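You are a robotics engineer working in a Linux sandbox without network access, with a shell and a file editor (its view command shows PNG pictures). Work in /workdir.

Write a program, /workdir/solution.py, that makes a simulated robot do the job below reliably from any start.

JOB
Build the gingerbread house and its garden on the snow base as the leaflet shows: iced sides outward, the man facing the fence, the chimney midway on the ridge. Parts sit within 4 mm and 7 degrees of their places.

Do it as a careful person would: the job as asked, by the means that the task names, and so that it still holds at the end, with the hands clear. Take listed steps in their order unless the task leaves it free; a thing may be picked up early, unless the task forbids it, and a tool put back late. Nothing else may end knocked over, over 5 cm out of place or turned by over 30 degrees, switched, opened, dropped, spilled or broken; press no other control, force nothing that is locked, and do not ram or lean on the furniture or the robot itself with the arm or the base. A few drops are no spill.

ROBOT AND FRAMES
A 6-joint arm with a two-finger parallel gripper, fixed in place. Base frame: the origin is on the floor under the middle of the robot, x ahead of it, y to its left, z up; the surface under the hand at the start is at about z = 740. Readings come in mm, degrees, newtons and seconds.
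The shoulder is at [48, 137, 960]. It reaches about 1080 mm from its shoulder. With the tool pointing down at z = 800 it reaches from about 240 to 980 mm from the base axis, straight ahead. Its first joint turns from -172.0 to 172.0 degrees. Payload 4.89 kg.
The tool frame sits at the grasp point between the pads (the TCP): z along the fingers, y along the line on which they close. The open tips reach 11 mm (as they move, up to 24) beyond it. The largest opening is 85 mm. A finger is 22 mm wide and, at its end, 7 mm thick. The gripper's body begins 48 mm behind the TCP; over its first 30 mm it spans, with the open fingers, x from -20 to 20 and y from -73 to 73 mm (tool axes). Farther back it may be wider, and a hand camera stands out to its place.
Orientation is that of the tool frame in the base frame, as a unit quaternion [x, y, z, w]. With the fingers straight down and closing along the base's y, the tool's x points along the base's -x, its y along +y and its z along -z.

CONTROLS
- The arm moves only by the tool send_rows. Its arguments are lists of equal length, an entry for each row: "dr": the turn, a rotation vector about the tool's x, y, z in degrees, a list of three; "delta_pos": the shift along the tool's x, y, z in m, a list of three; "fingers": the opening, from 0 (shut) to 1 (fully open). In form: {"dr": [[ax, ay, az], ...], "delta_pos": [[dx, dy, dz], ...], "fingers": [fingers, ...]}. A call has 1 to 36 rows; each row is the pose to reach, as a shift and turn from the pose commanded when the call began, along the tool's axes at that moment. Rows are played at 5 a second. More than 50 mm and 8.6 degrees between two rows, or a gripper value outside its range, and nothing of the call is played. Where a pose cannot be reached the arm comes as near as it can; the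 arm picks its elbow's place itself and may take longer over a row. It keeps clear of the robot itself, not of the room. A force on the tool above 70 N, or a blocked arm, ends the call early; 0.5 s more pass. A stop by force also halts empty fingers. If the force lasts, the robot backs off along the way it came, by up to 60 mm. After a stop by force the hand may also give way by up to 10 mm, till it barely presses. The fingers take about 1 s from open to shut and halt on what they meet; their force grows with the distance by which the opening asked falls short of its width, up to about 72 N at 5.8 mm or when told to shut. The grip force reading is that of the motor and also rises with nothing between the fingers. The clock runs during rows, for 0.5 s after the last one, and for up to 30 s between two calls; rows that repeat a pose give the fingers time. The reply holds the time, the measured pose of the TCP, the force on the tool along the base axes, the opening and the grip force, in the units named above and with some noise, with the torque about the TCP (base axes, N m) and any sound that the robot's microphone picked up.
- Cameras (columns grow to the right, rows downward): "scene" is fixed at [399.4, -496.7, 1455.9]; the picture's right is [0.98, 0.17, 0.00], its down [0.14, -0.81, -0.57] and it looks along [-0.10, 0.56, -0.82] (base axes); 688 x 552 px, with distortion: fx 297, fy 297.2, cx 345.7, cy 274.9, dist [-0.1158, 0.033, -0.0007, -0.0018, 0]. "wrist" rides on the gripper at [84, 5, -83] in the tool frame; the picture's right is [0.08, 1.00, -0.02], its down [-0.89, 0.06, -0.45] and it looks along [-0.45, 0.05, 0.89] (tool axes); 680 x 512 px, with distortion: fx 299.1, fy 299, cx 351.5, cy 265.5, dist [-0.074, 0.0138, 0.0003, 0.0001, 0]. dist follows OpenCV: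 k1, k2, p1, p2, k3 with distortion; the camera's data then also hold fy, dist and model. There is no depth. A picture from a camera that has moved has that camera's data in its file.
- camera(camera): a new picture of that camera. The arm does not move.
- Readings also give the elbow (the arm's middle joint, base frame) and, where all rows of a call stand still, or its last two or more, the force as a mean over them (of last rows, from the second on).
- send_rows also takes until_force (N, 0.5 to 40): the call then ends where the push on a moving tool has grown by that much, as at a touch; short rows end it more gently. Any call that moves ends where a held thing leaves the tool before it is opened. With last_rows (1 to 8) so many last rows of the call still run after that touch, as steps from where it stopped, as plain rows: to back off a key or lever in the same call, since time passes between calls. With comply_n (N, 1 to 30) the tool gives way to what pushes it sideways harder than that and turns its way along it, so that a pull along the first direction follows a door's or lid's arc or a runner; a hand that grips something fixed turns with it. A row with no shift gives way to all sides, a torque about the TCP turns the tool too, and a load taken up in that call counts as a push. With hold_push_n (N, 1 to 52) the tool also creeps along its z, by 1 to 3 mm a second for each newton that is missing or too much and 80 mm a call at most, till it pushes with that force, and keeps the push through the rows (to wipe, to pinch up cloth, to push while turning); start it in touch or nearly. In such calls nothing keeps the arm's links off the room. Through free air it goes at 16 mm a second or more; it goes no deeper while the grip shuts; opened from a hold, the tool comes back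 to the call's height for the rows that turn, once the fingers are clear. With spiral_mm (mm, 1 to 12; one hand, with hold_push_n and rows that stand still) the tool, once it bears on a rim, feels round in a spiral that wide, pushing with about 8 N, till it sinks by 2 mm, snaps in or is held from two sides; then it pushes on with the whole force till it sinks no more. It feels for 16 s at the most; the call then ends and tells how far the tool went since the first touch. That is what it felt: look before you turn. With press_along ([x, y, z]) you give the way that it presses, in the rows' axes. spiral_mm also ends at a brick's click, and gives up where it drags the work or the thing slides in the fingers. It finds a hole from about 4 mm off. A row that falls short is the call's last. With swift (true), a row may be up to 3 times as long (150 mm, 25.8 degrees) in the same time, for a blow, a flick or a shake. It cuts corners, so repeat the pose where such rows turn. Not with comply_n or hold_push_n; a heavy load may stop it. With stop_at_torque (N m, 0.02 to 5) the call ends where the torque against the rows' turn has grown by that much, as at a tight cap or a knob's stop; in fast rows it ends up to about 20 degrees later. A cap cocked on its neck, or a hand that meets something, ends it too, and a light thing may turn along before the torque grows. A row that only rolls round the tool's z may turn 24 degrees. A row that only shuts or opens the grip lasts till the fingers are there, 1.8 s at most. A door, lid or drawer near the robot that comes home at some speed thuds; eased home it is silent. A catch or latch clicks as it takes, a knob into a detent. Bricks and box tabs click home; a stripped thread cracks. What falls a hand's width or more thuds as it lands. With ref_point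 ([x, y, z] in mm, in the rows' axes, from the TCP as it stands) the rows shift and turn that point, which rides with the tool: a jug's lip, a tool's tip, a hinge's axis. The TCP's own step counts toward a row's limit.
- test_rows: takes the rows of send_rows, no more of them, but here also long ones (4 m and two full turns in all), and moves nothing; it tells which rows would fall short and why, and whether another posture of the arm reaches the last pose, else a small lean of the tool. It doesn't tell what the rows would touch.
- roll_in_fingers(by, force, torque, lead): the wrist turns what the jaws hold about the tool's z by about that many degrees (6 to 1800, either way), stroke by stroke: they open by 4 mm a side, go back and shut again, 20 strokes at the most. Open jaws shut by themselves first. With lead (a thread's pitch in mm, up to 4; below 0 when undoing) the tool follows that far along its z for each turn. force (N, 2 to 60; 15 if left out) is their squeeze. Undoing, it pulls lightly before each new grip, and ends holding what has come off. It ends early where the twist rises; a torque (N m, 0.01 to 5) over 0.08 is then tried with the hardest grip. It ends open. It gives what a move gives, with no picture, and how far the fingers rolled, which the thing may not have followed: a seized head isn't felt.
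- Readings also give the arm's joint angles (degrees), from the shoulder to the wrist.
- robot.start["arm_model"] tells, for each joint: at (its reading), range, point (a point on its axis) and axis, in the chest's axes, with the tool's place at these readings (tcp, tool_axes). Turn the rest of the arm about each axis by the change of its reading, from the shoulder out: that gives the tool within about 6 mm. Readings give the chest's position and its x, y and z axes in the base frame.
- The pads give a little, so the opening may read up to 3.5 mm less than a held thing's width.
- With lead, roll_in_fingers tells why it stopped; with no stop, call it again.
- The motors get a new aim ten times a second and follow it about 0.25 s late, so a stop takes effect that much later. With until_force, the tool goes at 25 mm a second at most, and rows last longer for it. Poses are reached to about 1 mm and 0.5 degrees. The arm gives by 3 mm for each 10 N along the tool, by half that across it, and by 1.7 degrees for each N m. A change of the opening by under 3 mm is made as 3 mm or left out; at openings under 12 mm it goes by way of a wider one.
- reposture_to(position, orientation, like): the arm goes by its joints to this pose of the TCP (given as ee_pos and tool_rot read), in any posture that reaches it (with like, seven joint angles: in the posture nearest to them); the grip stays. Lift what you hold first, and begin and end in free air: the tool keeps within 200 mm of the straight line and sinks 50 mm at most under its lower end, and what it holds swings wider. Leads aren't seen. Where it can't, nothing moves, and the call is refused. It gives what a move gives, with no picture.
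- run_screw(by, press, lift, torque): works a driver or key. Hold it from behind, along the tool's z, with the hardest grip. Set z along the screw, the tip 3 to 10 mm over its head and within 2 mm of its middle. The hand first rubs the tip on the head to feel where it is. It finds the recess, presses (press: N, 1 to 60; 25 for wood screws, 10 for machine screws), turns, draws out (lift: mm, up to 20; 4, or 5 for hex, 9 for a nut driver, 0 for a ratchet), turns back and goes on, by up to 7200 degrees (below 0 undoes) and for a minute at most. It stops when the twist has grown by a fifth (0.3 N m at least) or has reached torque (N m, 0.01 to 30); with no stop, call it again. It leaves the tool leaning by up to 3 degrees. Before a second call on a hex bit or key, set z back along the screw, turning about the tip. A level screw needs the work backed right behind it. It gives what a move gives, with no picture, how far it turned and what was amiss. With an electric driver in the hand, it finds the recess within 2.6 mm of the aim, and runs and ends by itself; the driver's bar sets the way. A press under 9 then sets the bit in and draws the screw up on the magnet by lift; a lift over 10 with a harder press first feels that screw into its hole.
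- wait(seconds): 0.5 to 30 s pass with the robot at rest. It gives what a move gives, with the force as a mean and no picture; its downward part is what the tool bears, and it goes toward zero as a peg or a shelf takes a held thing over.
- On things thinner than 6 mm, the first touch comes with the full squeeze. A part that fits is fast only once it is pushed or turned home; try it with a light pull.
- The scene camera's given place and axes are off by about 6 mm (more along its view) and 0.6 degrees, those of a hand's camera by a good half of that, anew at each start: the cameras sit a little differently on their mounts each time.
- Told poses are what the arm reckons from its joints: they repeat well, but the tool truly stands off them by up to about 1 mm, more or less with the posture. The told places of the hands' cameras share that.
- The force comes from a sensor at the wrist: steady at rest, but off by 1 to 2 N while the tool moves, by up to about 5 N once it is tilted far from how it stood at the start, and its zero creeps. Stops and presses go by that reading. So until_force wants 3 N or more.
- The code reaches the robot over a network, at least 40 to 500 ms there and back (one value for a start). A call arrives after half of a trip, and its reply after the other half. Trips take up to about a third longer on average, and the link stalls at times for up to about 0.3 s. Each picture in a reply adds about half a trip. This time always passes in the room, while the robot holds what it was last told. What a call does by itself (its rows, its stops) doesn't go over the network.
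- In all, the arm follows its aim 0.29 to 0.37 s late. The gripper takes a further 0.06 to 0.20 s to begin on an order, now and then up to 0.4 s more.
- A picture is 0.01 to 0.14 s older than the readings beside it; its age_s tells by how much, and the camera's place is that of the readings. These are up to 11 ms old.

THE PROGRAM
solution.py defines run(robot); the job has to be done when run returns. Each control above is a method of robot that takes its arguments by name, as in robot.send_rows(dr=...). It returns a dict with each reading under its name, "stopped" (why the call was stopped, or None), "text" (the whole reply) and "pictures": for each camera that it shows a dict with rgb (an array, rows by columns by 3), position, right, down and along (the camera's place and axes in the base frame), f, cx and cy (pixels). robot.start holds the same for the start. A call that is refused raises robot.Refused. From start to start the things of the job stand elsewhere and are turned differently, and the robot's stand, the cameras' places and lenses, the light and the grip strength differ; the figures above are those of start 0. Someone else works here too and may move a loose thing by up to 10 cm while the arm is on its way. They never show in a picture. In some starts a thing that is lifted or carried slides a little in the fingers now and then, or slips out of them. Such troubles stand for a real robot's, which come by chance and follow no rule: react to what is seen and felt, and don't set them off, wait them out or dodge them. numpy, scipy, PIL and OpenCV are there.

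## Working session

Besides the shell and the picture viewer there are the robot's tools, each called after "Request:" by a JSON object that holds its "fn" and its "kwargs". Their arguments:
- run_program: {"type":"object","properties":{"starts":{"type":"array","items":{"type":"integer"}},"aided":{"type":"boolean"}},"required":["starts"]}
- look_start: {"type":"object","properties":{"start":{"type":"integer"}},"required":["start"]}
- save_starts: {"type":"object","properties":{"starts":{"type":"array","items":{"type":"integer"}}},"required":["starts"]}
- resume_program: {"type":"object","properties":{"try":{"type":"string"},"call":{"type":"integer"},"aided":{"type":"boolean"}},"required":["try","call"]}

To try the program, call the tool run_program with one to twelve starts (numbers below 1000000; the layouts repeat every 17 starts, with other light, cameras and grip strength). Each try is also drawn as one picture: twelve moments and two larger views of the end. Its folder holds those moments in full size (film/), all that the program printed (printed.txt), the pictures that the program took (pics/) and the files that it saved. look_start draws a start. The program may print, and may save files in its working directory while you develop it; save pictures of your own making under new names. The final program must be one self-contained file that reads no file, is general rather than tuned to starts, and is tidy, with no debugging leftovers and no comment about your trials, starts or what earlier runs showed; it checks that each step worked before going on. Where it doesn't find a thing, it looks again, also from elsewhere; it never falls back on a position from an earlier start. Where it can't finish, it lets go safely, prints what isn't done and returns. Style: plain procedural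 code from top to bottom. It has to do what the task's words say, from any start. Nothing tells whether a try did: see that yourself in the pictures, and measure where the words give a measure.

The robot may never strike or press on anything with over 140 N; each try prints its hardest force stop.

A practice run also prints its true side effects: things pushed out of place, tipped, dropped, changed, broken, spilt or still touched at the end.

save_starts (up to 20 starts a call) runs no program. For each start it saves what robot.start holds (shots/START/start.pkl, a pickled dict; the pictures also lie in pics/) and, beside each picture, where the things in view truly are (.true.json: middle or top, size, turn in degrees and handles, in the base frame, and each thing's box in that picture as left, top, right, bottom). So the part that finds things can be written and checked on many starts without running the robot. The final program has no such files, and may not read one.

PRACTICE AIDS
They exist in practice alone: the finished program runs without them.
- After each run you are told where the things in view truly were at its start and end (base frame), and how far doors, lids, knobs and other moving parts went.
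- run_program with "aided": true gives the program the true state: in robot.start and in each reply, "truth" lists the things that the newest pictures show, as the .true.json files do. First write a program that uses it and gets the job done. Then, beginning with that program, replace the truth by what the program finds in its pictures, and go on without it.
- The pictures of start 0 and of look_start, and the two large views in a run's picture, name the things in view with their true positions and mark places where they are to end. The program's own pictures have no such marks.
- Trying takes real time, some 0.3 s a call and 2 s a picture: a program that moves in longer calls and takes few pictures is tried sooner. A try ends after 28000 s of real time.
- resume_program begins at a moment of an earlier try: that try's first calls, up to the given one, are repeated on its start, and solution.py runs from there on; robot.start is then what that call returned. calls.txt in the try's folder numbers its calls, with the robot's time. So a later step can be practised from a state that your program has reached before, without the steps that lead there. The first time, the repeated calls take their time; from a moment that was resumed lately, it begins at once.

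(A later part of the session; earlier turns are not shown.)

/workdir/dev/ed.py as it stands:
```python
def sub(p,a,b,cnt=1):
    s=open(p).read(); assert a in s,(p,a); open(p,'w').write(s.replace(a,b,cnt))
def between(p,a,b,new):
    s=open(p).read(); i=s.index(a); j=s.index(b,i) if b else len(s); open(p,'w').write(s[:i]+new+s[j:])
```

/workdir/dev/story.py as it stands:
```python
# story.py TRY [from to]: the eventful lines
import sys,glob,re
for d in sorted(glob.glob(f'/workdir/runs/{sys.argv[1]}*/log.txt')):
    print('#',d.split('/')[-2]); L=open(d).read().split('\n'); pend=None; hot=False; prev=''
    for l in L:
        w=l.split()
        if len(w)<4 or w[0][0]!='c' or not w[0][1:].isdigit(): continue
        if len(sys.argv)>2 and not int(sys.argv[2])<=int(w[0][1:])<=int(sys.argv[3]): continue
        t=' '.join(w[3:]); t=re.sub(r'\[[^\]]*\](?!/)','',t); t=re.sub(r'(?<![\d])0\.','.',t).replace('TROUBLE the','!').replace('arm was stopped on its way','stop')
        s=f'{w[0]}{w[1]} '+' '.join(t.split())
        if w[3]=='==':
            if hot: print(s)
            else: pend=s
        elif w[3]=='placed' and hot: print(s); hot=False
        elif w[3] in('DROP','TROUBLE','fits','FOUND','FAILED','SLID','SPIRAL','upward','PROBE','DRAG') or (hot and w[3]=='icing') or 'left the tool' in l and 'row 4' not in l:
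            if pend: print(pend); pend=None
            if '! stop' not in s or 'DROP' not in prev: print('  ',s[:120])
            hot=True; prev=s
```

Request:
{"fn": "run_program", "kwargs": {"starts": [255,256,257,258,259,260,261,262], "aided": true}}

```text
start 255: the program ran to its end; ended at 1830 s after 833 calls; force stops 0; side effects: none; picture: runs/039_start255/film.png
truly, at the start (base frame, mm): snow base middle [649.0, 362.0, 749.0], turned -162.0 degrees; window gable middle [747.0, 691.0, 799.0], turned 96.0 degrees; door gable middle [782.0, 694.0, 799.0], turned 96.0 degrees; side wall middle [712.0, 687.0, 776.0], turned 96.0 degrees; roof panel middle [487.0, 642.0, 751.0], turned -72.0 degrees; lower tree half middle [826.0, 166.0, 777.0], turned 93.0 degrees; upper tree half middle [831.0, 83.0, 776.0], turned -87.0 degrees; biscuit fence middle [756.0, 162.0, 764.0], turned 93.0 degrees; cake pop middle [762.0, -22.0, 748.0], turned -115.0 degrees; side wall middle [677.0, 684.0, 776.0], turned 96.0 degrees; roof panel middle [609.0, 110.0, 751.0], turned -73.0 degrees; lower tree half middle [791.0, 164.0, 777.0], turned 93.0 degrees; upper tree half middle [796.0, 81.0, 776.0], turned -87.0 degrees; biscuit fence middle [720.0, 160.0, 764.0], turned 93.0 degrees; cake pop middle [559.0, -102.0, 748.0], turned -122.0 degrees; gingerbread man middle [760.0, 79.0, 778.0], turned 93.0 degrees
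truly, at the end (base frame, mm): snow base middle [648.0, 364.0, 749.0], turned -162.0 degrees; window gable middle [678.0, 273.0, 801.0], turned 18.0 degrees; door gable middle [646.0, 370.0, 801.0], turned -162.0 degrees; side wall middle [617.0, 307.0, 778.0], turned -72.0 degrees; roof panel middle [627.0, 310.0, 837.0], turned -72.0 degrees; lower tree half middle [826.0, 166.0, 777.0], turned 93.0 degrees; upper tree half middle [831.0, 83.0, 776.0], turned -87.0 degrees; biscuit fence middle [756.0, 162.0, 764.0], turned 93.0 degrees; cake pop middle [762.0, -22.0, 748.0], turned -115.0 degrees; roof panel middle [698.0, 333.0, 837.0], turned 108.0 degrees; lower tree half middle [791.0, 164.0, 777.0], turned 93.0 degrees; upper tree half middle [796.0, 81.0, 776.0], turned -87.0 degrees; biscuit fence middle [720.0, 160.0, 764.0], turned 93.0 degrees; cake pop middle [559.0, -102.0, 748.0], turned -122.0 degrees; gingerbread man middle [760.0, 79.0, 778.0], turned 93.0 degrees; biscuit chimney middle [700.0, 834.0, 756.0], turned 123.0 degrees
Trying again, as the arm was stopped on its way.
Trying again, as the chimney is lost.
Trying again, as the chimney is lost.
Trying again, as there is no way to grip the chimney.
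Trying again, as there is no way to grip the chimney.
Trying again, as there is no way to grip the chimney.
Trying again, as there is no way to grip the chimney.
Trying again, as there is no way to grip the chimney.
Trying again, as there is no way to grip the chimney.
Trying again, as there is no way to grip the chimney.
Not in place: chimney, lower tree, lower tree, upper tree, upper tree, purple gumdrop, yellow gumdrop, red gumdrop, pop, pop, man, fence, fence
real 1793 cpu 407 troubles 10

start 256: the program ran to its end; ended at 1819 s after 859 calls; force stops 0; side effects: none; picture: runs/039_start256/film.png
truly, at the start (base frame, mm): snow base middle [624.0, 298.0, 740.0], turned -89.0 degrees; window gable middle [774.0, 505.0, 790.0], turned 66.0 degrees; door gable middle [742.0, 519.0, 790.0], turned 66.0 degrees; side wall middle [709.0, 534.0, 768.0], turned 66.0 degrees; roof panel middle [454.0, 531.0, 741.0], turned -173.0 degrees; lower tree half middle [775.0, 94.0, 769.0], turned -89.0 degrees; upper tree half middle [778.0, 9.0, 768.0], turned -88.0 degrees; biscuit fence middle [703.0, 91.0, 755.0], turned 92.0 degrees; cake pop middle [449.0, -170.0, 738.0], turned 131.0 degrees; side wall middle [677.0, 548.0, 768.0], turned 66.0 degrees; roof panel middle [567.0, 4.0, 741.0], turned -82.0 degrees; lower tree half middle [739.0, 92.0, 769.0], turned 91.0 degrees; upper tree half middle [742.0, 8.0, 768.0], turned -88.0 degrees; biscuit fence middle [668.0, 90.0, 755.0], turned 92.0 degrees; cake pop middle [871.0, -23.0, 738.0], turned 167.0 degrees; gingerbread man middle [706.0, 7.0, 769.0], turned 92.0 degrees
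truly, at the end (base frame, mm): snow base middle [624.0, 298.0, 740.0], turned -89.0 degrees; window gable middle [720.0, 299.0, 792.0], turned 91.0 degrees; door gable middle [617.0, 298.0, 792.0], turned -89.0 degrees; side wall middle [670.0, 250.0, 770.0], turned 1.0 degrees; roof panel middle [669.0, 336.0, 829.0], turned -179.0 degrees; lower tree half middle [670.0, 197.0, 770.0], turned 91.0 degrees; upper tree half middle [668.0, 400.0, 786.0], turned -179.0 degrees; biscuit fence middle [703.0, 91.0, 755.0], turned 92.0 degrees; cake pop middle [449.0, -170.0, 738.0], turned 131.0 degrees; side wall middle [669.0, 347.0, 770.0], turned -179.0 degrees; roof panel middle [670.0, 261.0, 829.0], turned 1.0 degrees; lower tree half middle [668.0, 400.0, 770.0], turned 91.0 degrees; upper tree half middle [669.0, 198.0, 786.0], turned -179.0 degrees; biscuit fence middle [668.0, 90.0, 755.0], turned 92.0 degrees; cake pop middle [871.0, -23.0, 738.0], turned 167.0 degrees; gingerbread man middle [706.0, 7.0, 769.0], turned 92.0 degrees
Trying again, as the arm was stopped on its way.
Trying again, as the arm was stopped on its way.
Trying again, as the arm was stopped on its way.
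Not in place: yellow gumdrop, red gumdrop, pop, pop, man, fence, fence
real 1811 cpu 318 troubles 3

start 257: the program ran to its end; ended at 1926 s after 1027 calls; force stops 0; side effects: none; picture: runs/039_start257/film.png
truly, at the start (base frame, mm): snow base middle [586.0, 346.0, 750.0], turned -70.0 degrees; window gable middle [704.0, 642.0, 807.0], turned -82.0 degrees; door gable middle [743.0, 648.0, 807.0], turned -82.0 degrees; side wall middle [664.0, 637.0, 781.0], turned 98.0 degrees; roof panel middle [529.0, 635.0, 752.0], turned -84.0 degrees; lower tree half middle [767.0, 148.0, 782.0], turned 94.0 degrees; upper tree half middle [774.0, 54.0, 781.0], turned -86.0 degrees; biscuit fence middle [687.0, 142.0, 768.0], turned 94.0 degrees; cake pop middle [569.0, 34.0, 748.0], turned 156.0 degrees; side wall middle [625.0, 631.0, 781.0], turned 98.0 degrees; roof panel middle [424.0, 62.0, 752.0], turned -34.0 degrees; lower tree half middle [727.0, 145.0, 782.0], turned 94.0 degrees; upper tree half middle [734.0, 51.0, 781.0], turned -86.0 degrees; biscuit fence middle [647.0, 139.0, 768.0], turned 94.0 degrees; cake pop middle [547.0, -64.0, 748.0], turned 22.0 degrees; gingerbread man middle [694.0, 47.0, 783.0], turned 94.0 degrees
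truly, at the end (base frame, mm): snow base middle [586.0, 346.0, 750.0], turned -70.0 degrees; window gable middle [687.0, 384.0, 809.0], turned 110.0 degrees; door gable middle [579.0, 344.0, 809.0], turned -70.0 degrees; side wall middle [651.0, 313.0, 783.0], turned 20.0 degrees; roof panel middle [618.0, 403.0, 850.0], turned -160.0 degrees; biscuit fence middle [687.0, 142.0, 768.0], turned 94.0 degrees; cake pop middle [569.0, 34.0, 748.0], turned 156.0 degrees; side wall middle [614.0, 414.0, 783.0], turned -160.0 degrees; roof panel middle [648.0, 324.0, 850.0], turned 20.0 degrees; lower tree half middle [672.0, 257.0, 784.0], turned 110.0 degrees; upper tree half middle [672.0, 257.0, 802.0], turned 20.0 degrees; biscuit fence middle [647.0, 139.0, 768.0], turned 94.0 degrees; cake pop middle [547.0, -64.0, 748.0], turned 22.0 degrees; gingerbread man middle [694.0, 47.0, 783.0], turned 94.0 degrees; biscuit chimney middle [633.0, 364.0, 891.0], turned -70.0 degrees; red gumdrop middle [593.0, 237.0, 772.0], turned -173.0 degrees
Trying again, as the arm was stopped on its way.
Trying again, as the arm was stopped on its way.
Trying again, as the arm was stopped on its way.
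Trying again, as the arm was stopped on its way.
Trying again, as the arm was stopped on its way.
Trying again, as the arm was stopped on its way.
The hand is not clear, as the arm was stopped on its way.
Not in place: red gumdrop, pop, pop, man, fence, fence
real 1869 cpu 269 troubles 6

start 258: the program ran to its end; ended at 1287 s after 696 calls; force stops 0; side effects: none; picture: runs/039_start258/film.png
truly, at the start (base frame, mm): snow base middle [635.0, 328.0, 749.0], turned -52.0 degrees; window gable middle [587.0, 611.0, 801.0], turned 142.0 degrees; door gable middle [565.0, 582.0, 801.0], turned 142.0 degrees; side wall middle [542.0, 554.0, 778.0], turned 142.0 degrees; roof panel middle [383.0, 448.0, 751.0], turned -75.0 degrees; lower tree half middle [874.0, 244.0, 779.0], turned 130.0 degrees; upper tree half middle [927.0, 177.0, 778.0], turned -52.0 degrees; biscuit fence middle [817.0, 200.0, 765.0], turned 128.0 degrees; cake pop middle [707.0, -59.0, 748.0], turned 79.0 degrees; side wall middle [520.0, 525.0, 778.0], turned 142.0 degrees; roof panel middle [735.0, 104.0, 751.0], turned -42.0 degrees; lower tree half middle [846.0, 222.0, 779.0], turned 128.0 degrees; upper tree half middle [899.0, 154.0, 778.0], turned -52.0 degrees; biscuit fence middle [789.0, 177.0, 765.0], turned 128.0 degrees; cake pop middle [834.0, 15.0, 748.0], turned -32.0 degrees; gingerbread man middle [870.0, 132.0, 779.0], turned 128.0 degrees
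truly, at the end (base frame, mm): snow base middle [635.0, 328.0, 749.0], turned -52.0 degrees; window gable middle [743.0, 406.0, 758.0], turned 124.0 degrees; door gable middle [565.0, 582.0, 801.0], turned 142.0 degrees; side wall middle [542.0, 554.0, 778.0], turned 142.0 degrees; roof panel middle [383.0, 448.0, 751.0], turned -75.0 degrees; lower tree half middle [874.0, 244.0, 779.0], turned 130.0 degrees; upper tree half middle [927.0, 177.0, 778.0], turned -52.0 degrees; biscuit fence middle [817.0, 200.0, 765.0], turned 128.0 degrees; cake pop middle [707.0, -59.0, 748.0], turned 79.0 degrees; side wall middle [520.0, 525.0, 778.0], turned 142.0 degrees; roof panel middle [735.0, 104.0, 751.0], turned -42.0 degrees; lower tree half middle [846.0, 222.0, 779.0], turned 128.0 degrees; upper tree half middle [899.0, 154.0, 778.0], turned -52.0 degrees; biscuit fence middle [789.0, 177.0, 765.0], turned 128.0 degrees; cake pop middle [834.0, 15.0, 748.0], turned -32.0 degrees; gingerbread man middle [870.0, 132.0, 779.0], turned 128.0 degrees
Trying again, as the arm was stopped on its way.
Trying again, as the fingers did not get hold of the window gable.
Trying again, as the window gable lies otherwise than it seemed.
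Trying again, as the fingers did not get hold of the window gable.
Trying again, as the fingers did not get hold of the window gable.
Trying again, as the fingers did not get hold of the window gable.
Trying again, as the fingers did not get hold of the window gable.
Trying again, as the fingers did not get hold of the window gable.
Trying again, as the fingers did not get hold of the window gable.
Trying again, as the fingers did not get hold of the window gable.
Not in place: window gable, side wall, side wall, door gable, roof, roof, chimney, lower tree, lower tree, upper tree, upper tree, purple gumdrop, yellow gumdrop, red gumdrop, pop, pop, man, fence, fence
real 852 cpu 67 troubles 10

start 259: the program ran to its end; ended at 1901 s after 941 calls; force stops 0; side effects: house chimney on the floor; picture: runs/039_start259/film.png
truly, at the start (base frame, mm): snow base middle [720.0, 235.0, 745.0], turned -86.0 degrees; window gable middle [848.0, 526.0, 802.0], turned 79.0 degrees; door gable middle [887.0, 519.0, 802.0], turned 79.0 degrees; side wall middle [809.0, 534.0, 777.0], turned 79.0 degrees; roof panel middle [646.0, 499.0, 748.0], turned -108.0 degrees; lower tree half middle [890.0, 19.0, 778.0], turned 91.0 degrees; upper tree half middle [890.0, -75.0, 777.0], turned -89.0 degrees; biscuit fence middle [810.0, 18.0, 763.0], turned 91.0 degrees; cake pop middle [516.0, 13.0, 744.0], turned -176.0 degrees; side wall middle [770.0, 542.0, 777.0], turned 79.0 degrees; roof panel middle [671.0, -44.0, 748.0], turned -70.0 degrees; lower tree half middle [850.0, 18.0, 778.0], turned 91.0 degrees; upper tree half middle [851.0, -76.0, 777.0], turned -89.0 degrees; biscuit fence middle [771.0, 18.0, 763.0], turned 91.0 degrees; cake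 pop middle [870.0, -147.0, 751.0], turned 18.0 degrees; gingerbread man middle [811.0, -76.0, 779.0], turned 91.0 degrees
truly, at the end (base frame, mm): snow base middle [720.0, 235.0, 745.0], turned -86.0 degrees; window gable middle [828.0, 243.0, 804.0], turned 94.0 degrees; door gable middle [713.0, 235.0, 804.0], turned -86.0 degrees; side wall middle [774.0, 185.0, 779.0], turned 4.0 degrees; roof panel middle [773.0, 197.0, 845.0], turned 4.0 degrees; lower tree half middle [890.0, 19.0, 778.0], turned 91.0 degrees; upper tree half middle [890.0, -75.0, 777.0], turned -89.0 degrees; biscuit fence middle [810.0, 18.0, 763.0], turned 91.0 degrees; cake pop middle [516.0, 13.0, 744.0], turned -176.0 degrees; roof panel middle [767.0, 281.0, 845.0], turned -176.0 degrees; lower tree half middle [850.0, 18.0, 778.0], turned 91.0 degrees; upper tree half middle [851.0, -76.0, 777.0], turned -89.0 degrees; biscuit fence middle [771.0, 18.0, 763.0], turned 91.0 degrees; cake pop middle [870.0, -147.0, 751.0], turned 18.0 degrees; gingerbread man middle [811.0, -76.0, 779.0], turned 91.0 degrees; red gumdrop middle [626.0, -224.0, 749.0], turned 53.0 degrees
Trying again, as the arm was stopped on its way.
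Trying again, as the arm was stopped on its way.
Trying again, as the chimney is not where it was.
Trying again, as the chimney is lost.
Trying again, as the chimney is lost.
Trying again, as the chimney is lost.
Trying again, as the chimney is lost.
Trying again, as the chimney is lost.
Trying again, as the chimney is lost.
Trying again, as the chimney is lost.
Trying again, as the chimney is lost.
Not in place: chimney, lower tree, lower tree, upper tree, upper tree, purple gumdrop, yellow gumdrop, red gumdrop, pop, pop, man, fence, fence
real 1869 cpu 367 troubles 12

start 260: the program ran to its end; ended at 1595 s after 788 calls; force stops 0; side effects: none; picture: runs/039_start260/film.png
truly, at the start (base frame, mm): snow base middle [686.0, 308.0, 751.0], turned -93.0 degrees; window gable middle [746.0, 599.0, 808.0], turned -83.0 degrees; door gable middle [786.0, 603.0, 808.0], turned -83.0 degrees; side wall middle [706.0, 594.0, 782.0], turned 97.0 degrees; roof panel middle [658.0, 741.0, 753.0], turned 174.0 degrees; lower tree half middle [782.0, 88.0, 783.0], turned 86.0 degrees; upper tree half middle [775.0, -6.0, 782.0], turned -94.0 degrees; biscuit fence middle [702.0, 95.0, 769.0], turned 86.0 degrees; cake pop middle [738.0, -124.0, 749.0], turned -120.0 degrees; side wall middle [667.0, 589.0, 782.0], turned 97.0 degrees; roof panel middle [463.0, 72.0, 753.0], turned -15.0 degrees; lower tree half middle [742.0, 91.0, 783.0], turned 85.0 degrees; upper tree half middle [735.0, -3.0, 782.0], turned -94.0 degrees; biscuit fence middle [662.0, 98.0, 769.0], turned 86.0 degrees; cake pop middle [810.0, 24.0, 757.0], turned 63.0 degrees; gingerbread man middle [695.0, 0.0, 784.0], turned 86.0 degrees
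truly, at the end (base frame, mm): snow base middle [686.0, 308.0, 751.0], turned -93.0 degrees; window gable middle [794.0, 303.0, 810.0], turned 87.0 degrees; door gable middle [679.0, 309.0, 810.0], turned -93.0 degrees; roof panel middle [734.0, 264.0, 851.0], turned -3.0 degrees; lower tree half middle [782.0, 88.0, 783.0], turned 86.0 degrees; upper tree half middle [775.0, -6.0, 782.0], turned -94.0 degrees; biscuit fence middle [702.0, 95.0, 769.0], turned 86.0 degrees; cake pop middle [738.0, -124.0, 749.0], turned -120.0 degrees; roof panel middle [738.0, 348.0, 851.0], turned 177.0 degrees; lower tree half middle [742.0, 91.0, 783.0], turned 85.0 degrees; upper tree half middle [735.0, -3.0, 782.0], turned -94.0 degrees; biscuit fence middle [662.0, 98.0, 769.0], turned 86.0 degrees; cake pop middle [810.0, 24.0, 757.0], turned 63.0 degrees; gingerbread man middle [695.0, 0.0, 784.0], turned 86.0 degrees; biscuit chimney middle [412.0, 453.0, 755.0], turned -66.0 degrees; red gumdrop middle [429.0, 360.0, 754.0], turned -46.0 degrees
Trying again, as the arm was stopped on its way.
Trying again, as the arm was stopped on its way.
Trying again, as the chimney is not where it was.
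Trying again, as the chimney is lost.
Trying again, as the chimney is lost.
Trying again, as the chimney is lost.
Trying again, as the chimney is lost.
Trying again, as the chimney is lost.
Trying again, as the chimney is lost.
Trying again, as the chimney is lost.
Trying again, as the chimney is lost.
Not in place: chimney, lower tree, lower tree, upper tree, upper tree, purple gumdrop, yellow gumdrop, red gumdrop, pop, pop, man, fence, fence
real 1544 cpu 303 troubles 11

start 261: the program ran to its end; ended at 2299 s after 1252 calls; force stops 0; side effects: none; picture: runs/039_start261/film.png
truly, at the start (base frame, mm): snow base middle [607.0, 214.0, 743.0], turned -175.0 degrees; window gable middle [812.0, 446.0, 799.0], turned 83.0 degrees; door gable middle [774.0, 451.0, 799.0], turned 83.0 degrees; side wall middle [736.0, 456.0, 774.0], turned 83.0 degrees; roof panel middle [584.0, 457.0, 746.0], turned -92.0 degrees; lower tree half middle [775.0, -57.0, 775.0], turned 87.0 degrees; upper tree half middle [771.0, -148.0, 774.0], turned -93.0 degrees; biscuit fence middle [698.0, -53.0, 761.0], turned 87.0 degrees; cake pop middle [577.0, 36.0, 742.0], turned -118.0 degrees; side wall middle [697.0, 461.0, 774.0], turned 83.0 degrees; roof panel middle [583.0, -67.0, 746.0], turned -94.0 degrees; lower tree half middle [737.0, -55.0, 775.0], turned 87.0 degrees; upper tree half middle [733.0, -147.0, 774.0], turned -93.0 degrees; biscuit fence middle [659.0, -52.0, 761.0], turned 87.0 degrees; cake pop middle [346.0, 102.0, 742.0], turned 4.0 degrees; gingerbread man middle [694.0, -145.0, 776.0], turned 87.0 degrees
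truly, at the end (base frame, mm): snow base middle [604.0, 215.0, 743.0], turned -176.0 degrees; window gable middle [612.0, 110.0, 801.0], turned 4.0 degrees; door gable middle [604.0, 222.0, 801.0], turned -176.0 degrees; side wall middle [555.0, 162.0, 776.0], turned -86.0 degrees; roof panel middle [567.0, 163.0, 841.0], turned -86.0 degrees; lower tree half middle [717.0, 175.0, 777.0], turned -176.0 degrees; upper tree half middle [718.0, 175.0, 794.0], turned -86.0 degrees; biscuit fence middle [655.0, 323.0, 763.0], turned -176.0 degrees; cake pop middle [702.0, 276.0, 774.0], turned -116.0 degrees; roof panel middle [649.0, 169.0, 841.0], turned 94.0 degrees; lower tree half middle [498.0, 158.0, 777.0], turned -176.0 degrees; upper tree half middle [498.0, 158.0, 794.0], turned -86.0 degrees; biscuit fence middle [538.0, 314.0, 763.0], turned -176.0 degrees; cake pop middle [648.0, 268.0, 774.0], turned -13.0 degrees; gingerbread man middle [511.0, 261.0, 778.0], turned -176.0 degrees; biscuit chimney middle [608.0, 166.0, 880.0], turned -176.0 degrees
Trying again, as the arm was stopped on its way.
Trying again, as the arm was stopped on its way.
Trying again, as the arm was stopped on its way.
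Trying again, as the pop lies otherwise than it seemed.
Trying again, as the arm was stopped on its way.
The house and its garden are built.
real 2219 cpu 245 troubles 5

start 262: the program ran to its end; ended at 2634 s after 1227 calls; force stops 0; side effects: none; picture: runs/039_start262/film.png
truly, at the start (base frame, mm): snow base middle [618.0, 459.0, 748.0], turned -99.0 degrees; window gable middle [677.0, 765.0, 802.0], turned 110.0 degrees; door gable middle [713.0, 778.0, 802.0], turned 110.0 degrees; side wall middle [642.0, 753.0, 778.0], turned 110.0 degrees; roof panel middle [288.0, 652.0, 750.0], turned -83.0 degrees; lower tree half middle [750.0, 219.0, 779.0], turned 106.0 degrees; upper tree half middle [774.0, 132.0, 778.0], turned -74.0 degrees; biscuit fence middle [677.0, 198.0, 765.0], turned 106.0 degrees; cake pop middle [369.0, 520.0, 747.0], turned 33.0 degrees; side wall middle [606.0, 740.0, 778.0], turned 110.0 degrees; roof panel middle [521.0, 140.0, 750.0], turned 180.0 degrees; lower tree half middle [714.0, 208.0, 779.0], turned 106.0 degrees; upper tree half middle [738.0, 122.0, 778.0], turned -74.0 degrees; biscuit fence middle [641.0, 188.0, 765.0], turned 106.0 degrees; cake pop middle [408.0, 368.0, 747.0], turned 13.0 degrees; gingerbread man middle [701.0, 112.0, 780.0], turned 106.0 degrees
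truly, at the end (base frame, mm): snow base middle [619.0, 459.0, 748.0], turned -99.0 degrees; window gable middle [720.0, 443.0, 804.0], turned 81.0 degrees; door gable middle [612.0, 459.0, 804.0], turned -99.0 degrees; side wall middle [658.0, 401.0, 780.0], turned -9.0 degrees; roof panel middle [671.0, 491.0, 843.0], turned 171.0 degrees; lower tree half middle [683.0, 558.0, 781.0], turned -99.0 degrees; upper tree half middle [683.0, 558.0, 798.0], turned -9.0 degrees; biscuit fence middle [528.0, 531.0, 767.0], turned -99.0 degrees; cake pop middle [583.0, 565.0, 778.0], turned 78.0 degrees; roof panel middle [661.0, 411.0, 843.0], turned -9.0 degrees; lower tree half middle [649.0, 345.0, 781.0], turned -99.0 degrees; upper tree half middle [649.0, 345.0, 798.0], turned 171.0 degrees; biscuit fence middle [509.0, 417.0, 767.0], turned 81.0 degrees; cake pop middle [578.0, 511.0, 778.0], turned 71.0 degrees; gingerbread man middle [554.0, 380.0, 782.0], turned -99.0 degrees; biscuit chimney middle [667.0, 451.0, 882.0], turned -99.0 degrees
Trying again, as the arm was stopped on its way.
Trying again, as the arm was stopped on its way.
Trying again, as the arm was stopped on its way.
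Trying again, as the arm was stopped on its way.
The house and its garden are built.
real 2526 cpu 269 troubles 5
```

```bash
cd /workdir && cd dev && sed -i "s/'FAILED','SLID',/'FAILED',/" story.py && python3 story.py 039 | cut -c1-110 | awk 'length($0)>0' | head -150
```

```text
# 039_start255
c320p72 == chimney 2.77 23.90
   c341p74 DROP chimney 1 18 194.41
   c368p84 fits (.39 .32 .28 .22 -.18 .17 .02 .06 .04 .05 .14 .04)
   c479p139 ! chimney is lost
   c499p149 fits (.40 .31 .27 .21 -.21 .17 .02 .06 .05 .03 .14 .05)
   c523p161 ! chimney is lost
   c543p171 fits (.44 .30 .28 .23 -.21 .17 .02 .06 .51 .03 .13 .06)
   c567p183 FOUND chimney .47 T?
   c567p183 !re is no way to grip the chimney
   c587p193 fits (.43 .31 .27 .25 .24 .14 .02 .64 .47 .11 .14 .06)
   c611p205 FOUND chimney .45 T?
   c611p205 !re is no way to grip the chimney
   c631p215 fits (.37 .32 -.25 .25 .22 .13 .01 .65 .11 .48 .12 .09)
   c655p227 FOUND chimney .46 T?
   c655p227 !re is no way to grip the chimney
   c675p237 fits (.34 -.34 .32 .25 .24 .14 .02 .64 .12 .47 .10 .11)
   c699p249 FOUND chimney .46 T?
   c699p249 !re is no way to grip the chimney
   c719p259 fits (.35 -.34 .29 .25 .23 .13 .02 .65 .10 .48 .12 .13)
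   c743p271 FOUND chimney .46 T?
   c743p271 !re is no way to grip the chimney
   c763p281 fits (.40 .30 .29 .25 .22 .13 .02 .67 .11 .05 .05 .49)
   c787p293 FOUND chimney .45 T?
   c787p293 !re is no way to grip the chimney
   c807p303 fits (.40 .29 .25 .23 -.21 .14 .02 .64 .12 .47 .11 .07)
   c831p315 FOUND chimney .46 T?
   c831p315 !re is no way to grip the chimney
# 039_start256
c298p67 == chimney 3.20 31.19
   c323p69 DROP chimney 13 18 197.62
   c350p79 fits (-.38 -.34 .23 .14 .11 .09 .06 .13 .12 .43 .16 .44)
   c358p83 FOUND chimney .57 T?
c358p83 == chimney 19.79 31.19
c389p88 placed chimney .68 .94 1.68 T? (.68 .57)
c436p94 == lower tree 1.59 5.64
   c462p96 DROP lower tree 14 31 139.22
   c489p106 fits (.20 -.12 .11 -.03 .02 .02 .45 -.24 .10 .07)
   c497p110 FOUND lower tree .48 T[-.6 .2 -.0]/-0
c497p110 == lower tree 1.63 5.64
c534p116 placed lower tree .55 2.13 .76 T[-1.9 -.5 -1.0]/-0 (.55 .46 .46)
c629p133 == yellow gumdrop 6.20 15.02
   c643p135 DROP yellow gumdrop 4 14 95.02
   c671p146 fits (.49 .07 .00 -.00 .00 .00 .00 .01)
   c679p150 FOUND yellow gumdrop .55 T?
c679p150 == PARK yellow gumdrop None 6.44 15.02
c696p153 == PARK yellow gumdrop None 6.44 15.02
c720p156 == PARK yellow gumdrop None 6.44 15.02
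c736p159 == PARK yellow gumdrop None 6.44 15.02
c760p162 == PARK yellow gumdrop None 6.44 15.02
c776p165 == PARK yellow gumdrop None 6.44 15.02
c800p168 == PARK yellow gumdrop None 6.44 15.02
c816p171 == PARK yellow gumdrop None 6.44 15.02
c840p174 == PARK yellow gumdrop None 6.44 15.02
# 039_start257
c374p73 == chimney 2.01 27.19
   c393p75 DROP chimney 3 18 210.57
   c420p85 fits (.33 -.32 .26 .18 -.15 .12 .02 .09 .44 .03 .04 .03)
   c428p89 FOUND chimney .58 T?
c428p89 == PARK chimney None 6.03 34.99
c459p92 == chimney 6.96 34.99
c491p97 placed chimney .61 1.10 2.01 T? (.61 .52)
c575p109 == upper tree 4.21 6.32
   c597p111 DROP upper tree 12 26 286.37
   c624p121 fits (.10 .10 .07 .05 .03 .29 .08 .10 -.21)
   c632p125 FOUND upper tree .36 T[-.5 .4 .1]/0
c632p125 == upper tree 4.21 6.32
c663p131 placed upper tree .49 1.73 1.16 T[-.2 -.1 -.9]/-0 (.49 .41 .41)
c781p147 == red gumdrop 5.74 16.85
   c801p149 DROP red gumdrop 11 26 214.07
   c829p160 fits (.75 -.01 .00 .00 .00 .00 .01 .05)
   c837p164 FOUND red gumdrop .83 T?
   c837p164 DRAG red gumdrop -160.00 -60.00
   c863p174 fits (.78 .00 .00 -.00 -.00 -.00 .02 .02)
   c871p178 FOUND red gumdrop .82 T?
   c871p178 DRAG red gumdrop -160.00 -60.00
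   c897p188 fits (.75 .00 .00 .00 -.00 -.00 .02 .02)
   c905p192 FOUND red gumdrop .85 T?
   c905p192 DRAG red gumdrop -160.00 -40.00
   c931p202 fits (.78 .00 -.00 .00 .00 -.00 .01 .01)
   c939p206 FOUND red gumdrop .83 T?
   c939p206 DRAG red gumdrop -160.00 -40.00
   c965p216 fits (.77 .00 -.00 .00 .00 -.00 .02 .01)
   c973p220 FOUND red gumdrop .85 T?
   c973p220 DRAG red gumdrop -80.00 -140.00
   c999p230 fits (.74 -.16 -.15 .00 .00 -.00 .01 .02)
   c1007p234 FOUND red gumdrop .81 T?
   c1007p234 DRAG red gumdrop -200.00 40.00
   c1024p239 ! stop
   c1025p239 ! stop
   c1026p239 ! stop
# 039_start258
c64p33 == window gable 3.05 6.69
   c91p35 DROP window gable 11 16 147.65
   c118p45 fits (-.14 -.04 .00 .11 .15 .65 .27 -.26 -.23)
   c126p49 FOUND window gable .71 T[.3 -1.1 -.1]/1
   c132p51 icing window gable -1.00
c132p51 == window gable 13.44 42.05
   c201p53 ! fingers did not get hold of the window gable
c201p53 == window gable 13.52 42.05
   c205p55 ! window gable lies otherwise than it seemed
c205p55 == window gable 12.88 42.05
   c273p57 ! fingers did not get hold of the window gable
c273p57 == window gable 12.88 42.05
   c343p59 ! fingers did not get hold of the window gable
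c343p59 == PARK window gable None 11.61 42.05
   c413p61 ! fingers did not get hold of the window gable
c413p61 == window gable 13.36 42.05
   c483p63 ! fingers did not get hold of the window gable
c483p63 == window gable 13.35 42.05
   c553p65 ! fingers did not get hold of the window gable
c553p65 == window gable 13.47 42.05
   c623p67 ! fingers did not get hold of the window gable
c623p67 == PARK window gable None 11.57 42.05
   c693p69 ! fingers did not get hold of the window gable
# 039_start259
c178p45 == side wall 3.37 7.31
   c201p47 DROP side wall 8 20 212.19
   c228p57 fits (.61 .21 .05 .73 -.44 -.74 .28)
   c236p61 FOUND side wall .74 T[.4 -.7 -.4]/0
   c240p63 icing side wall -1.00
   c240p63 upward .00 .00
   c240p63 DRAG side wall -120.00 .00
   c267p73 fits (.68 .20 .87 .79 -.40 -.48 -.44)
   c275p77 FOUND side wall .84 T[.5 .7 .1]/0
   c279p79 icing side wall 1.00
   c279p79 upward .00 .00
c279p79 == PARK side wall None 11.00 73.08
   c325p84 icing side wall 3.00
   c325p84 upward .64 1.00
c325p84 == side wall 7.15 7.31
c414p90 placed side wall .57 4.77 7.73 T[1.1 -.4 5.4]/8 (.39 .57 .35)
   c422p94 TROUBLE not seen home
c422p94 == side wall 2.63 7.31
c469p100 placed side wall .71 1.94 .98 T[.3 -1.0 -.8]/-0 (.71 .59 .60)
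c613p116 == chimney 3.20 26.94
   c634p118 DROP chimney 8 20 216.49
   c661p128 fits (.62 .16 .08 .10 .17 .16 -.30 -.00)
c685p140 == chimney 3.72 34.66
   c690p142 ! chimney is not where it was
   c711p152 fits (-.28 .23 .10 .09 .09 .09 .10 .07 .11 .12 -.24 .16)
   c719p156 ! chimney is lost
   c739p166 fits (-.34 .23 .11 .09 -.09 .08 .09 .07 .14 .12 .16 .16)
   c755p174 ! chimney is lost
   c775p184 fits (-.32 .23 .12 .09 -.09 .08 .09 .06 .11 .17 .11 .11)
   c791p192 ! chimney is lost
   c811p202 fits (-.38 .23 .11 .10 .08 .03 .10 .06 .11 -.22 .14 .16)
   c827p210 ! chimney is lost
   c847p220 fits (-.38 .23 .12 .11 .09 .08 .09 .07 .14 .13 .11 -.15)
   c855p224 ! chimney is lost
```

```bash
cd /workdir && for d in runs/0{15,18,27,30,32,35,36,37,38,39}_*; do [ -f $d/log.txt ] || continue; n=$(grep -c " gripped " $d/log.txt); e=$(awk '/ == /{k=$5" "$6} /DROP/{last=NR} /left the tool/ && !/row 4/ {printf "%s(%s,%s) ",$1,k,$8} /slipped out/ && NR>last+3 {printf "%s[so %s] ",$1,k}' $d/log.txt | cut -c1-150); echo -n "${d#runs/}:$n $e; " | sed 's/_start/\//'; done; echo
```

```text
015/213:21 c382(pop 7.90,3:) c403(PARK pop,3:) c408[so PARK pop] c426(pop 7.79,3:) ; 015/214:21 ; 018/215:20 ; 018/218:20 ; 018/219:18 c349(upper tree,2:) c432(red gumdrop,3:) ; 018/220:23 c428(red gumdrop,3:) c527(PARK red,3:) c675(pop 7.46,3:) c680[so pop 7.46] c704(pop 7.50,3:) c740[so pop 7.42] ; 018/221:18 c87(window gable,8:) c367(red gumdrop,3:) c466(pop 7.96,2:) c468[so pop 7.96] c486(pop 11.11,3:) c533(pop 7.74,3:) c536(pop 7.74,3:) ; 018/222:21 c203(roof 2.84,1:) c433(pop 7.75,3:) c460(PARK pop,3:) c482(pop 7.95,2:) c485[so pop 7.95] ; 018/223:21 c462(pop 8.60,3:) c597(pop 7.14,3:) ; 018/224:19 c311(purple gumdrop,3:) c362(red gumdrop,3:) ; 018/225:18 c347(yellow gumdrop,3:) c401(pop 7.45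,3:) c431(PARK pop,3:) c434(PARK pop,3:) ; 018/226:19 c300(purple gumdrop,3:) c324(yellow gumdrop,3:) c333(yellow gumdrop,3:) c338[so yellow gumdrop] c359(red gumdrop,3:) c362(red gumdrop,3:) c379(red gum; 027/216:19 ; 027/217:19 c466[so yellow gumdrop] ; 027/218:19 ; 027/220:4 c155(door gable,2:) ; 027/224:19 ; 027/226:20 ; 030/227:8 ; 030/228:1 ; 030/229:26 c590[so PARK yellow] ; 030/230:23 ; 030/231:19 ; 030/232:5 ; 030/233:19 ; 030/234:1 ; 032/219:19 ; 032/221:25 c279(chimney 2.81,2:) ; 032/222:17 c636[so pop 7.95] ; 032/223:21 c571[so pop 7.36] ; 032/235:20 c262(chimney 1.83,9:) ; 032/236:20 c780[so PARK side] ; 032/237:20 c212(roof 2.79,1:) ; 032/238:17 c653[so pop 9.41] ; 035/239:8 ; 035/240:12 ; 035/241:15 c845(PARK lower,14:) ; 035/242:15 c643(roof 2.81,1:) c794(roof 2.80,26:) ; 035/243:32 ; 035/244:2 ; 035/245:11 ; 035/246:23 c330(roof 2.79,1:) c352[so roof 2.79] ; 036/220:22 ; 036/221:18 ; 036/238:21 ; 036/242:23 ; 036/243:25 ; 036/246:22 ; 037/247:20 ; 037/248:21 ; 037/249:19 ; 037/250:19 ; 037/251:19 ; 037/252:19 ; 037/253:20 c1003(fence 1.29,5:) ; 037/254:19 ; 038/247:3 ; 038/249:2 ; 038/252:2 ; 039/255:7 ; 039/256:24 ; 039/257:17 ; 039/258:1 ; 039/259:10 ; 039/260:9 ; 039/261:28 ; 039/262:26 ; 
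```

```bash
cd /workdir/dev; cat show.py | head -30; OMP_NUM_THREADS=1 python3 show.py "039_start255:567:180,182:chimney" "039_start257:837:161,163:red gumdrop" "039_start258:201:52,53:window gable" 2>&1 | tail -3
```

```text
# show.py TRY:word:index:pic[:kind] ... overlay of the last-added thing (or kind)
from data import *
ims=[]
for a in sys.argv[1:]:
    a=a.split(':'); S=load_try(a[0]); st=[i for i,s in enumerate(S['states']) if int(s['text'].split()[0][1:])<=int(a[1])][-1]; load_state(S,st)
    T=[t for t in W.things if t.kind==a[3]] if len(a)>3 else [W.things[-1]]
    for n in eval(a[2]+','):
        p=pic(S,n); t=min(T,key=lambda t:norm(project(p,middle_of(t))-(350,220)))
        ims.append(overlay(p,[t],W.things,zoom=1.4,crop=330)); cv2.putText(ims[-1],str(n),(5,20),0,.6,(0,0,255),2)
mont(ims,min(4,len(ims)),'/workdir/tmp/a.png')
    p=pic(S,n); t=min(T,key=lambda t:norm(project(p,middle_of(t))-(350,220)))
                  ~~~^^^^^^^^^^^^^^^^^^^^^^^^^^^^^^^^^^^^^^^^^^^^^^^^^^^^^^^^
ValueError: min() iterable argument is empty
```

View /workdir/tmp/a.png

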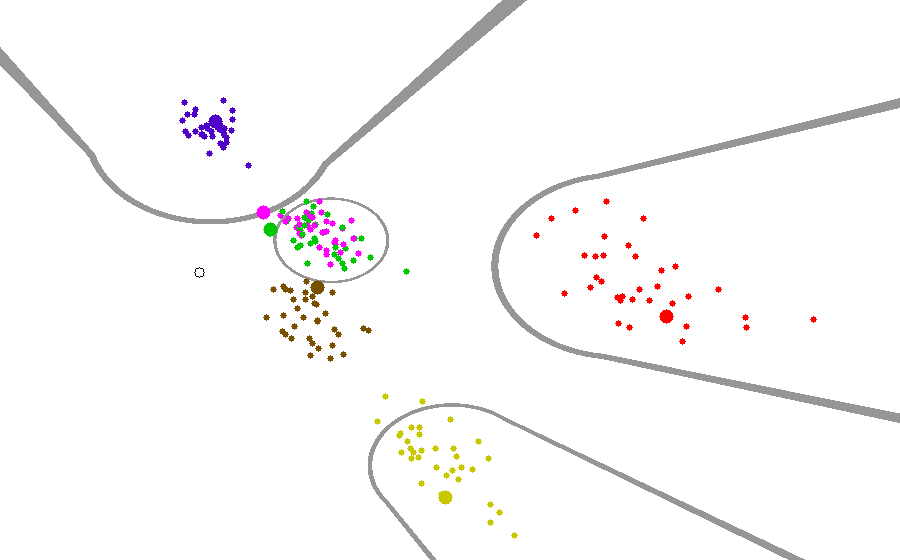

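```bash
cd /workdir/dev && python3 - <<'E'
from ed import *
sub('show.py',"<=int(a[1])][-1]","<=int(a[1]) and (len(a)<4 or any(t[0]==a[3] for t in s['things']))][-1]")
E
OMP_NUM_THREADS=1 python3 show.py "039_start255:567:180,182:chimney" "039_start257:837:161,163:red gumdrop" "039_start258:201:51,52:window gable" "039_start256:679:147,149:yellow gumdrop" 2>&1 | tail -3
```

```text
(no output)
```

View /workdir/tmp/a.png

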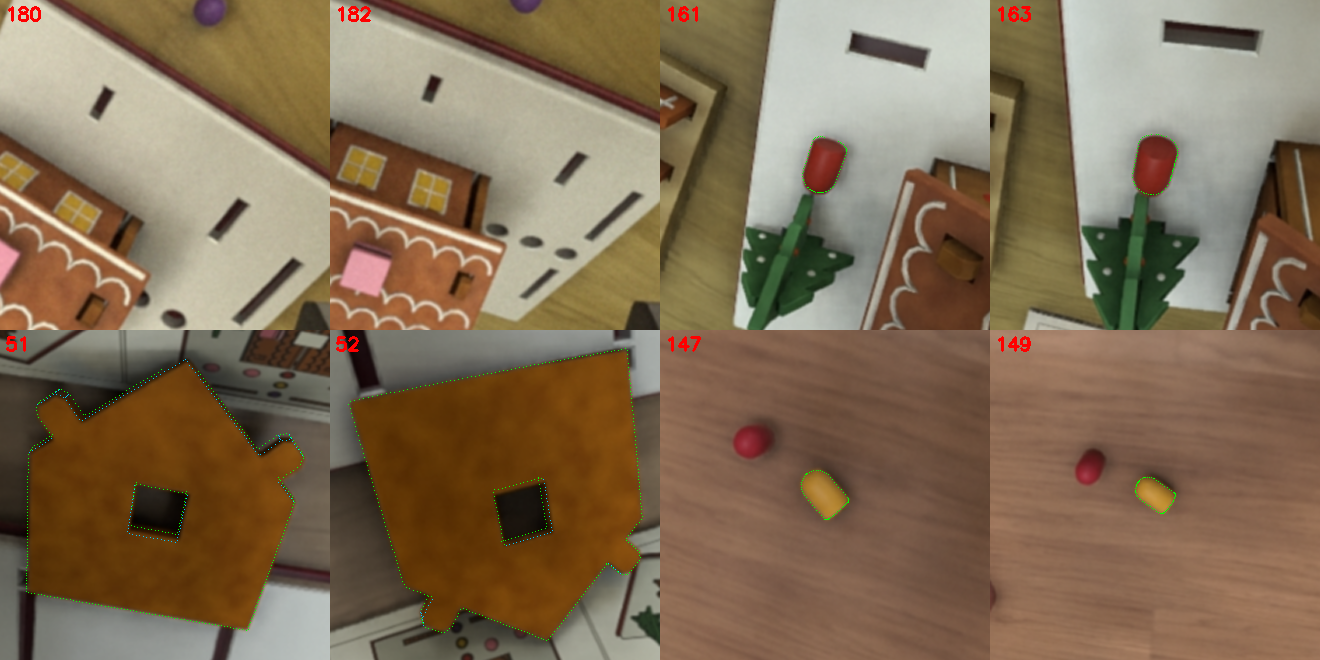

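```bash
cd /workdir/dev && sed -n 125,234p p8_plan.py; tail -12 data.py; grep -E "PARK|DRAG" ../runs/039_start256/log.txt | cut -c1-140 | head -4; awk '{c=substr($1,2)+0} c>=132 && c<=275' ../runs/039_start258/log.txt | grep -vE " (check) " | cut -d' ' -f1,4- | cut -c1-110 | awk '/closing/{printf "%s/%s ",$4,$5; next}{print}'
```

```text
        cost = extra + pose_cost(pose @ grip, width, way_out(kind, pose), things, limit - extra)
        if cost < limit:
            best, limit = pose, cost
    return best, limit


def plan_move(parts, places):
    """The best choice of one of the parts, one of the places and a grip that suits both; or None."""
    kind, best, least = parts[0].kind, None, 30.0
    ends = stances(kind, places)
    for (firmness, grip, width), part in product(grips_for(kind, W.scale), parts):
        if best and firmness > (best.firmness + least) / 2:
            break
        things = without(W.things, [part])
        start, taking = best_stance(kind, stances(kind, [part.pose]), grip, width, things, least - firmness)
        if start is not None:
            end, putting = best_stance(kind, ends, grip, width, things, least - firmness - taking)
            if end is not None:
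                least = firmness + taking + putting
                best = SimpleNamespace(part=part, grip=grip, width=width, start=start, end=end,
                                       cost=least, firmness=firmness)
    return best


def blemish(spot):
    """The share of the table round a spot that did not look like plain table in the survey."""
    points = disc_of_shifts(70, 3) + (*spot, W.table)
    shares = []
    for picture in best_pictures([cloud[0] for cloud in W.clouds], points.mean(axis=0), [], 3):
        colours = sample(picture.rgb, project(picture, points[in_sight(picture, points)]))
        usual = np.median(colours, axis=0)
        odd = norm(unit(colours) - unit(usual)) / 0.06 + abs(np.log(norm(colours) / norm(usual))) / 0.5
        shares.append((odd > 1).mean())
    return np.mean(shares or [1])


def table_places(part):
    """For each way in which a part rests, the handiest first, poses for it on a free spot of the table.

    Last come slanting poses, from which a flat part sinks onto its bare face.
    """
    def merit(spot):
        ring = np.c_[np.r_[arc(30, *spot), arc(70, *spot)], np.full(40, W.table + 5)]
        room = min(distance_to(thing, [(*spot, W.table + 5)])[0] for thing in without(W.things, [part]))
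        return min(room, 130) - 100 * W.clutter[cells_of(ring)].any() - abs(norm(spot - SHOULDER[:2]) - 570) / 8

    spots = [a + (b - a) * part_way for a, b, part_way in product(W.spots, W.spots, (0.2, 0.4))]
    spot = max(sorted(spots, key=merit)[-30:], key=lambda spot: merit(spot) - 600 * blemish(spot))
    frame = shift(*spot) @ turn(z=bearing(spot))
    for rest in resting_poses(part.kind):
        centred = shift(*-apply(rest, part.middle)[:2]) @ rest
        if rest[2, 2] > -0.9:
            yield [frame @ turn(z=yaw) @ centred for yaw in (range(0, 360, 45) if rest[2, 2] > 0.9 else (-40, 40))]
    if part.kind in FLAT:
        yield [frame @ on_table(part.kind, turn(z=yaw) @ turn(x=-45) @ turn(y=roll) @ shift(*-part.middle))
               for yaw, roll in product((0, 90, 180, 270), range(0, 360, 45))]


def parking_places(part):
    """Where a part can be left: its rack, if any, with poses in it; then None with poses on the table."""
    others = without(W.things, [part])
    ways = [[np.eye(4)]]
    if part.kind == "side wall":
        ways.append([shift(z=47 * W.scale) @ turn(y=angle) @ shift(*-part.middle) for angle in (-90, 90)])
    for rack, poses in product(without(holders(), [W.base]), ways):
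        slots = [slot.pose for slot in group_at(rack.kind, rack.pose)[1:] if part.kind.endswith(slot.kind)
                 and all(distance_to(thing, [middle_of(slot)])[0] > 12 for thing in without(others, [rack]))]
        if slots:
            yield rack, [slot @ turn(z=yaw) @ pose for slot, yaw, pose in product(slots, (0, 180), poses)]
    for places in table_places(part):
        yield None, places


def ways_into_the_open(part):
    """Level shifts of a part that run into nothing, those first that leave it the most room."""
    def room(move):
        return np.array([distance_to(thing, points + move).min() for thing in without(W.things, [part])])

    def merit(move):
        off_centre = abs(norm((middle_of(part) + move - SHOULDER)[:2]) - 600)
        return (min(45, room(move).min()) - norm(move) / 20 - max(0, off_centre - 130) / 3
                - 100 * W.clutter[cells_of(points + move)].any())

    points = apply(part.pose, edge_points(part.shape)[::3])
    least = np.minimum(room(0), 2) - 2
    moves = [move for move in sorted(disc_of_shifts(200, 20), key=merit, reverse=True)[:150]
             if norm(move) > 10 and all((room(move * share) > least).all() for share in np.linspace(0.05, 1, 20))]
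    return sorted(moves[:20], key=lambda move: 100 * blemish((middle_of(part) + move)[:2]) - merit(move))


def plan_drag(part):
    """A pose for the shut fingertips on top of a part, and the shift that slides it into the open; or None."""
    def is_free(tool):
        return all(reachable(pose) and clearance(pose, 0, without(W.things, [part])) > 2
                   for pose in (tool @ shift(z=-3), tool @ shift(z=-25), tool @ shift(z=-50)))

    spots = apply(part.pose, np.concatenate([edge_points(part.shape)[::9], *(piece.skin for piece in part.shape)]))
    spots = spots[distance_to(part, spots + (0, 0, 4)) > 3.2]
    spots = spots[np.argsort(norm((spots - middle_of(part))[:, :2]))[:24:2]]
    tools = []
    for spot, lean, spin in product(spots, ((0, 0), (25, 0), (-25, 0), (0, 25), (0, -25)), range(-150, 151, 30)):
        tips = arm_pose((bearing(spot), 0, 0, *lean, spin))
        tips[:3, 3] = spot
        tools.append(tips @ shift(z=-tip_reach(0)))
    for tool, move in product(filter(is_free, tools), ways_into_the_open(part)):
        if all(is_free(shift(*move * share) @ tool) for share in np.linspace(1, 0.1, 10)):
            return tool, shift(*move)
    return None


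    for k,v in S['W'].items(): setattr(W,k,v)
    W.shapes=kit_shapes(W.scale); W.dice=np.random.default_rng(0); W.clouds=[]; return S
def load_state(S,i):
    st=S['states'][i]; L=list(S['leaflets'])
    W.things=[new_thing(k,p,L.pop(0) if k=='leaflet' else None) for k,p,h,b in st['things']]
    W.held=next((t for t,x in zip(W.things,st['things']) if x[2]),None); W.built={i:t for i,(t,x) in enumerate(zip(W.things,st['things'])) if x[3] and t.kind!='base'}; W.base=W.things[0]; W.tool=W.aim=st['tool']; W.grip=st['grip']
    return st
def pic(S,n):
    "picture pN of the log (1-based)"
    m=S['pics'][n-1]; d=dict(m['pic'],rgb=cv2.imread(S['files'][n-1])[:,:,::-1])
    return as_picture(d,new_thing('hand',m['tool'],hand_shape(round(m['width']))[:-1]) if m['cam']=='wrist' else None)
def states(S,word): return [i for i,s in enumerate(S['states']) if word in s['text']]
c679 p150 t1356 == PARK yellow gumdrop None 6.44 15.02 [1.0 0.0 0.0] [-0.0 0.0 105.5] [-0.0 -0.0 130.3]
c696 p153 t1415 == PARK yellow gumdrop None 6.44 15.02 [1.0 0.0 0.0] [-0.0 0.0 130.3] [-0.0 -0.0 130.3]
c720 p156 t1470 == PARK yellow gumdrop None 6.44 15.02 [1.0 0.0 0.0] [-0.0 0.0 130.3] [-0.0 -0.0 130.3]
c736 p159 t1513 == PARK yellow gumdrop None 6.44 15.02 [1.0 0.0 0.0] [-0.0 0.0 130.3] [-0.0 -0.0 130.3]
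c132 icing window gable -1.00
c132 == window gable 13.44 [33.0 2.0 44.0] [-19.8 -5.3 -10.6] [58.1 18.9 -11.3] 42.05
c137 before T[-0.7 1.0 -0.4]/0
43.20/0.10 42.40/0.10 42.40/0.00 42.40/0.10 42.40/0.00 42.40/0.20 41.30/0.10 41.30/0.00 41.30/0.10 41.30/0.10 41.30/0.10 41.30/0.00 40.50/0.10 40.50/0.20 40.50/0.10 40.50/0.00 40.00/0.10 40.00/0.20 39.20/0.10 39.20/0.10 39.20/0.00 39.20/0.00 39.20/0.00 38.10/0.00 38.10/0.10 38.10/0.10 38.10/0.10 38.10/0.20 37.30/0.00 37.30/0.10 c199 blocked [-0.1 0.2 -0.2] 37.30 [-0.0 -0.1 -0.3 0.2 0.0 0.2]
c201 TROUBLE the fingers did not get hold of the window gable
c201 == window gable 13.52 [33.0 2.0 44.0] [-20.0 -5.3 -10.7] [58.1 18.9 -11.3] 42.05
c205 before T[-1.1 -12.0 -2.2]/17
c205 TROUBLE the window gable lies otherwise than it seemed
c205 == window gable 12.88 [33.0 2.0 44.0] [-20.4 -5.5 -8.6] [58.1 18.9 -11.3] 42.05
c209 before T[-0.3 -10.0 -1.4]/17
43.20/0.00 42.10/0.10 42.10/0.20 42.10/0.00 42.10/0.00 42.10/0.10 42.10/0.20 41.30/0.10 41.30/0.00 41.30/0.00 41.30/0.00 41.30/0.20 40.00/0.20 40.00/0.10 40.00/0.00 40.00/0.00 40.00/0.10 40.00/0.00 39.20/0.10 39.20/0.10 39.20/0.00 39.20/0.00 39.20/0.10 38.10/0.20 38.10/0.20 38.10/0.10 38.10/0.10 38.10/0.10 38.10/0.00 37.30/0.00 c271 blocked [0.0 -0.0 0.1] 37.30 [-0.5 -0.5 0.3 0.0 0.3 0.1]
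c273 TROUBLE the fingers did not get hold of the window gable
c273 == window gable 12.88 [33.0 2.0 44.0] [-21.0 -4.3 -8.3] [58.1 18.9 -11.3] 42.05
```

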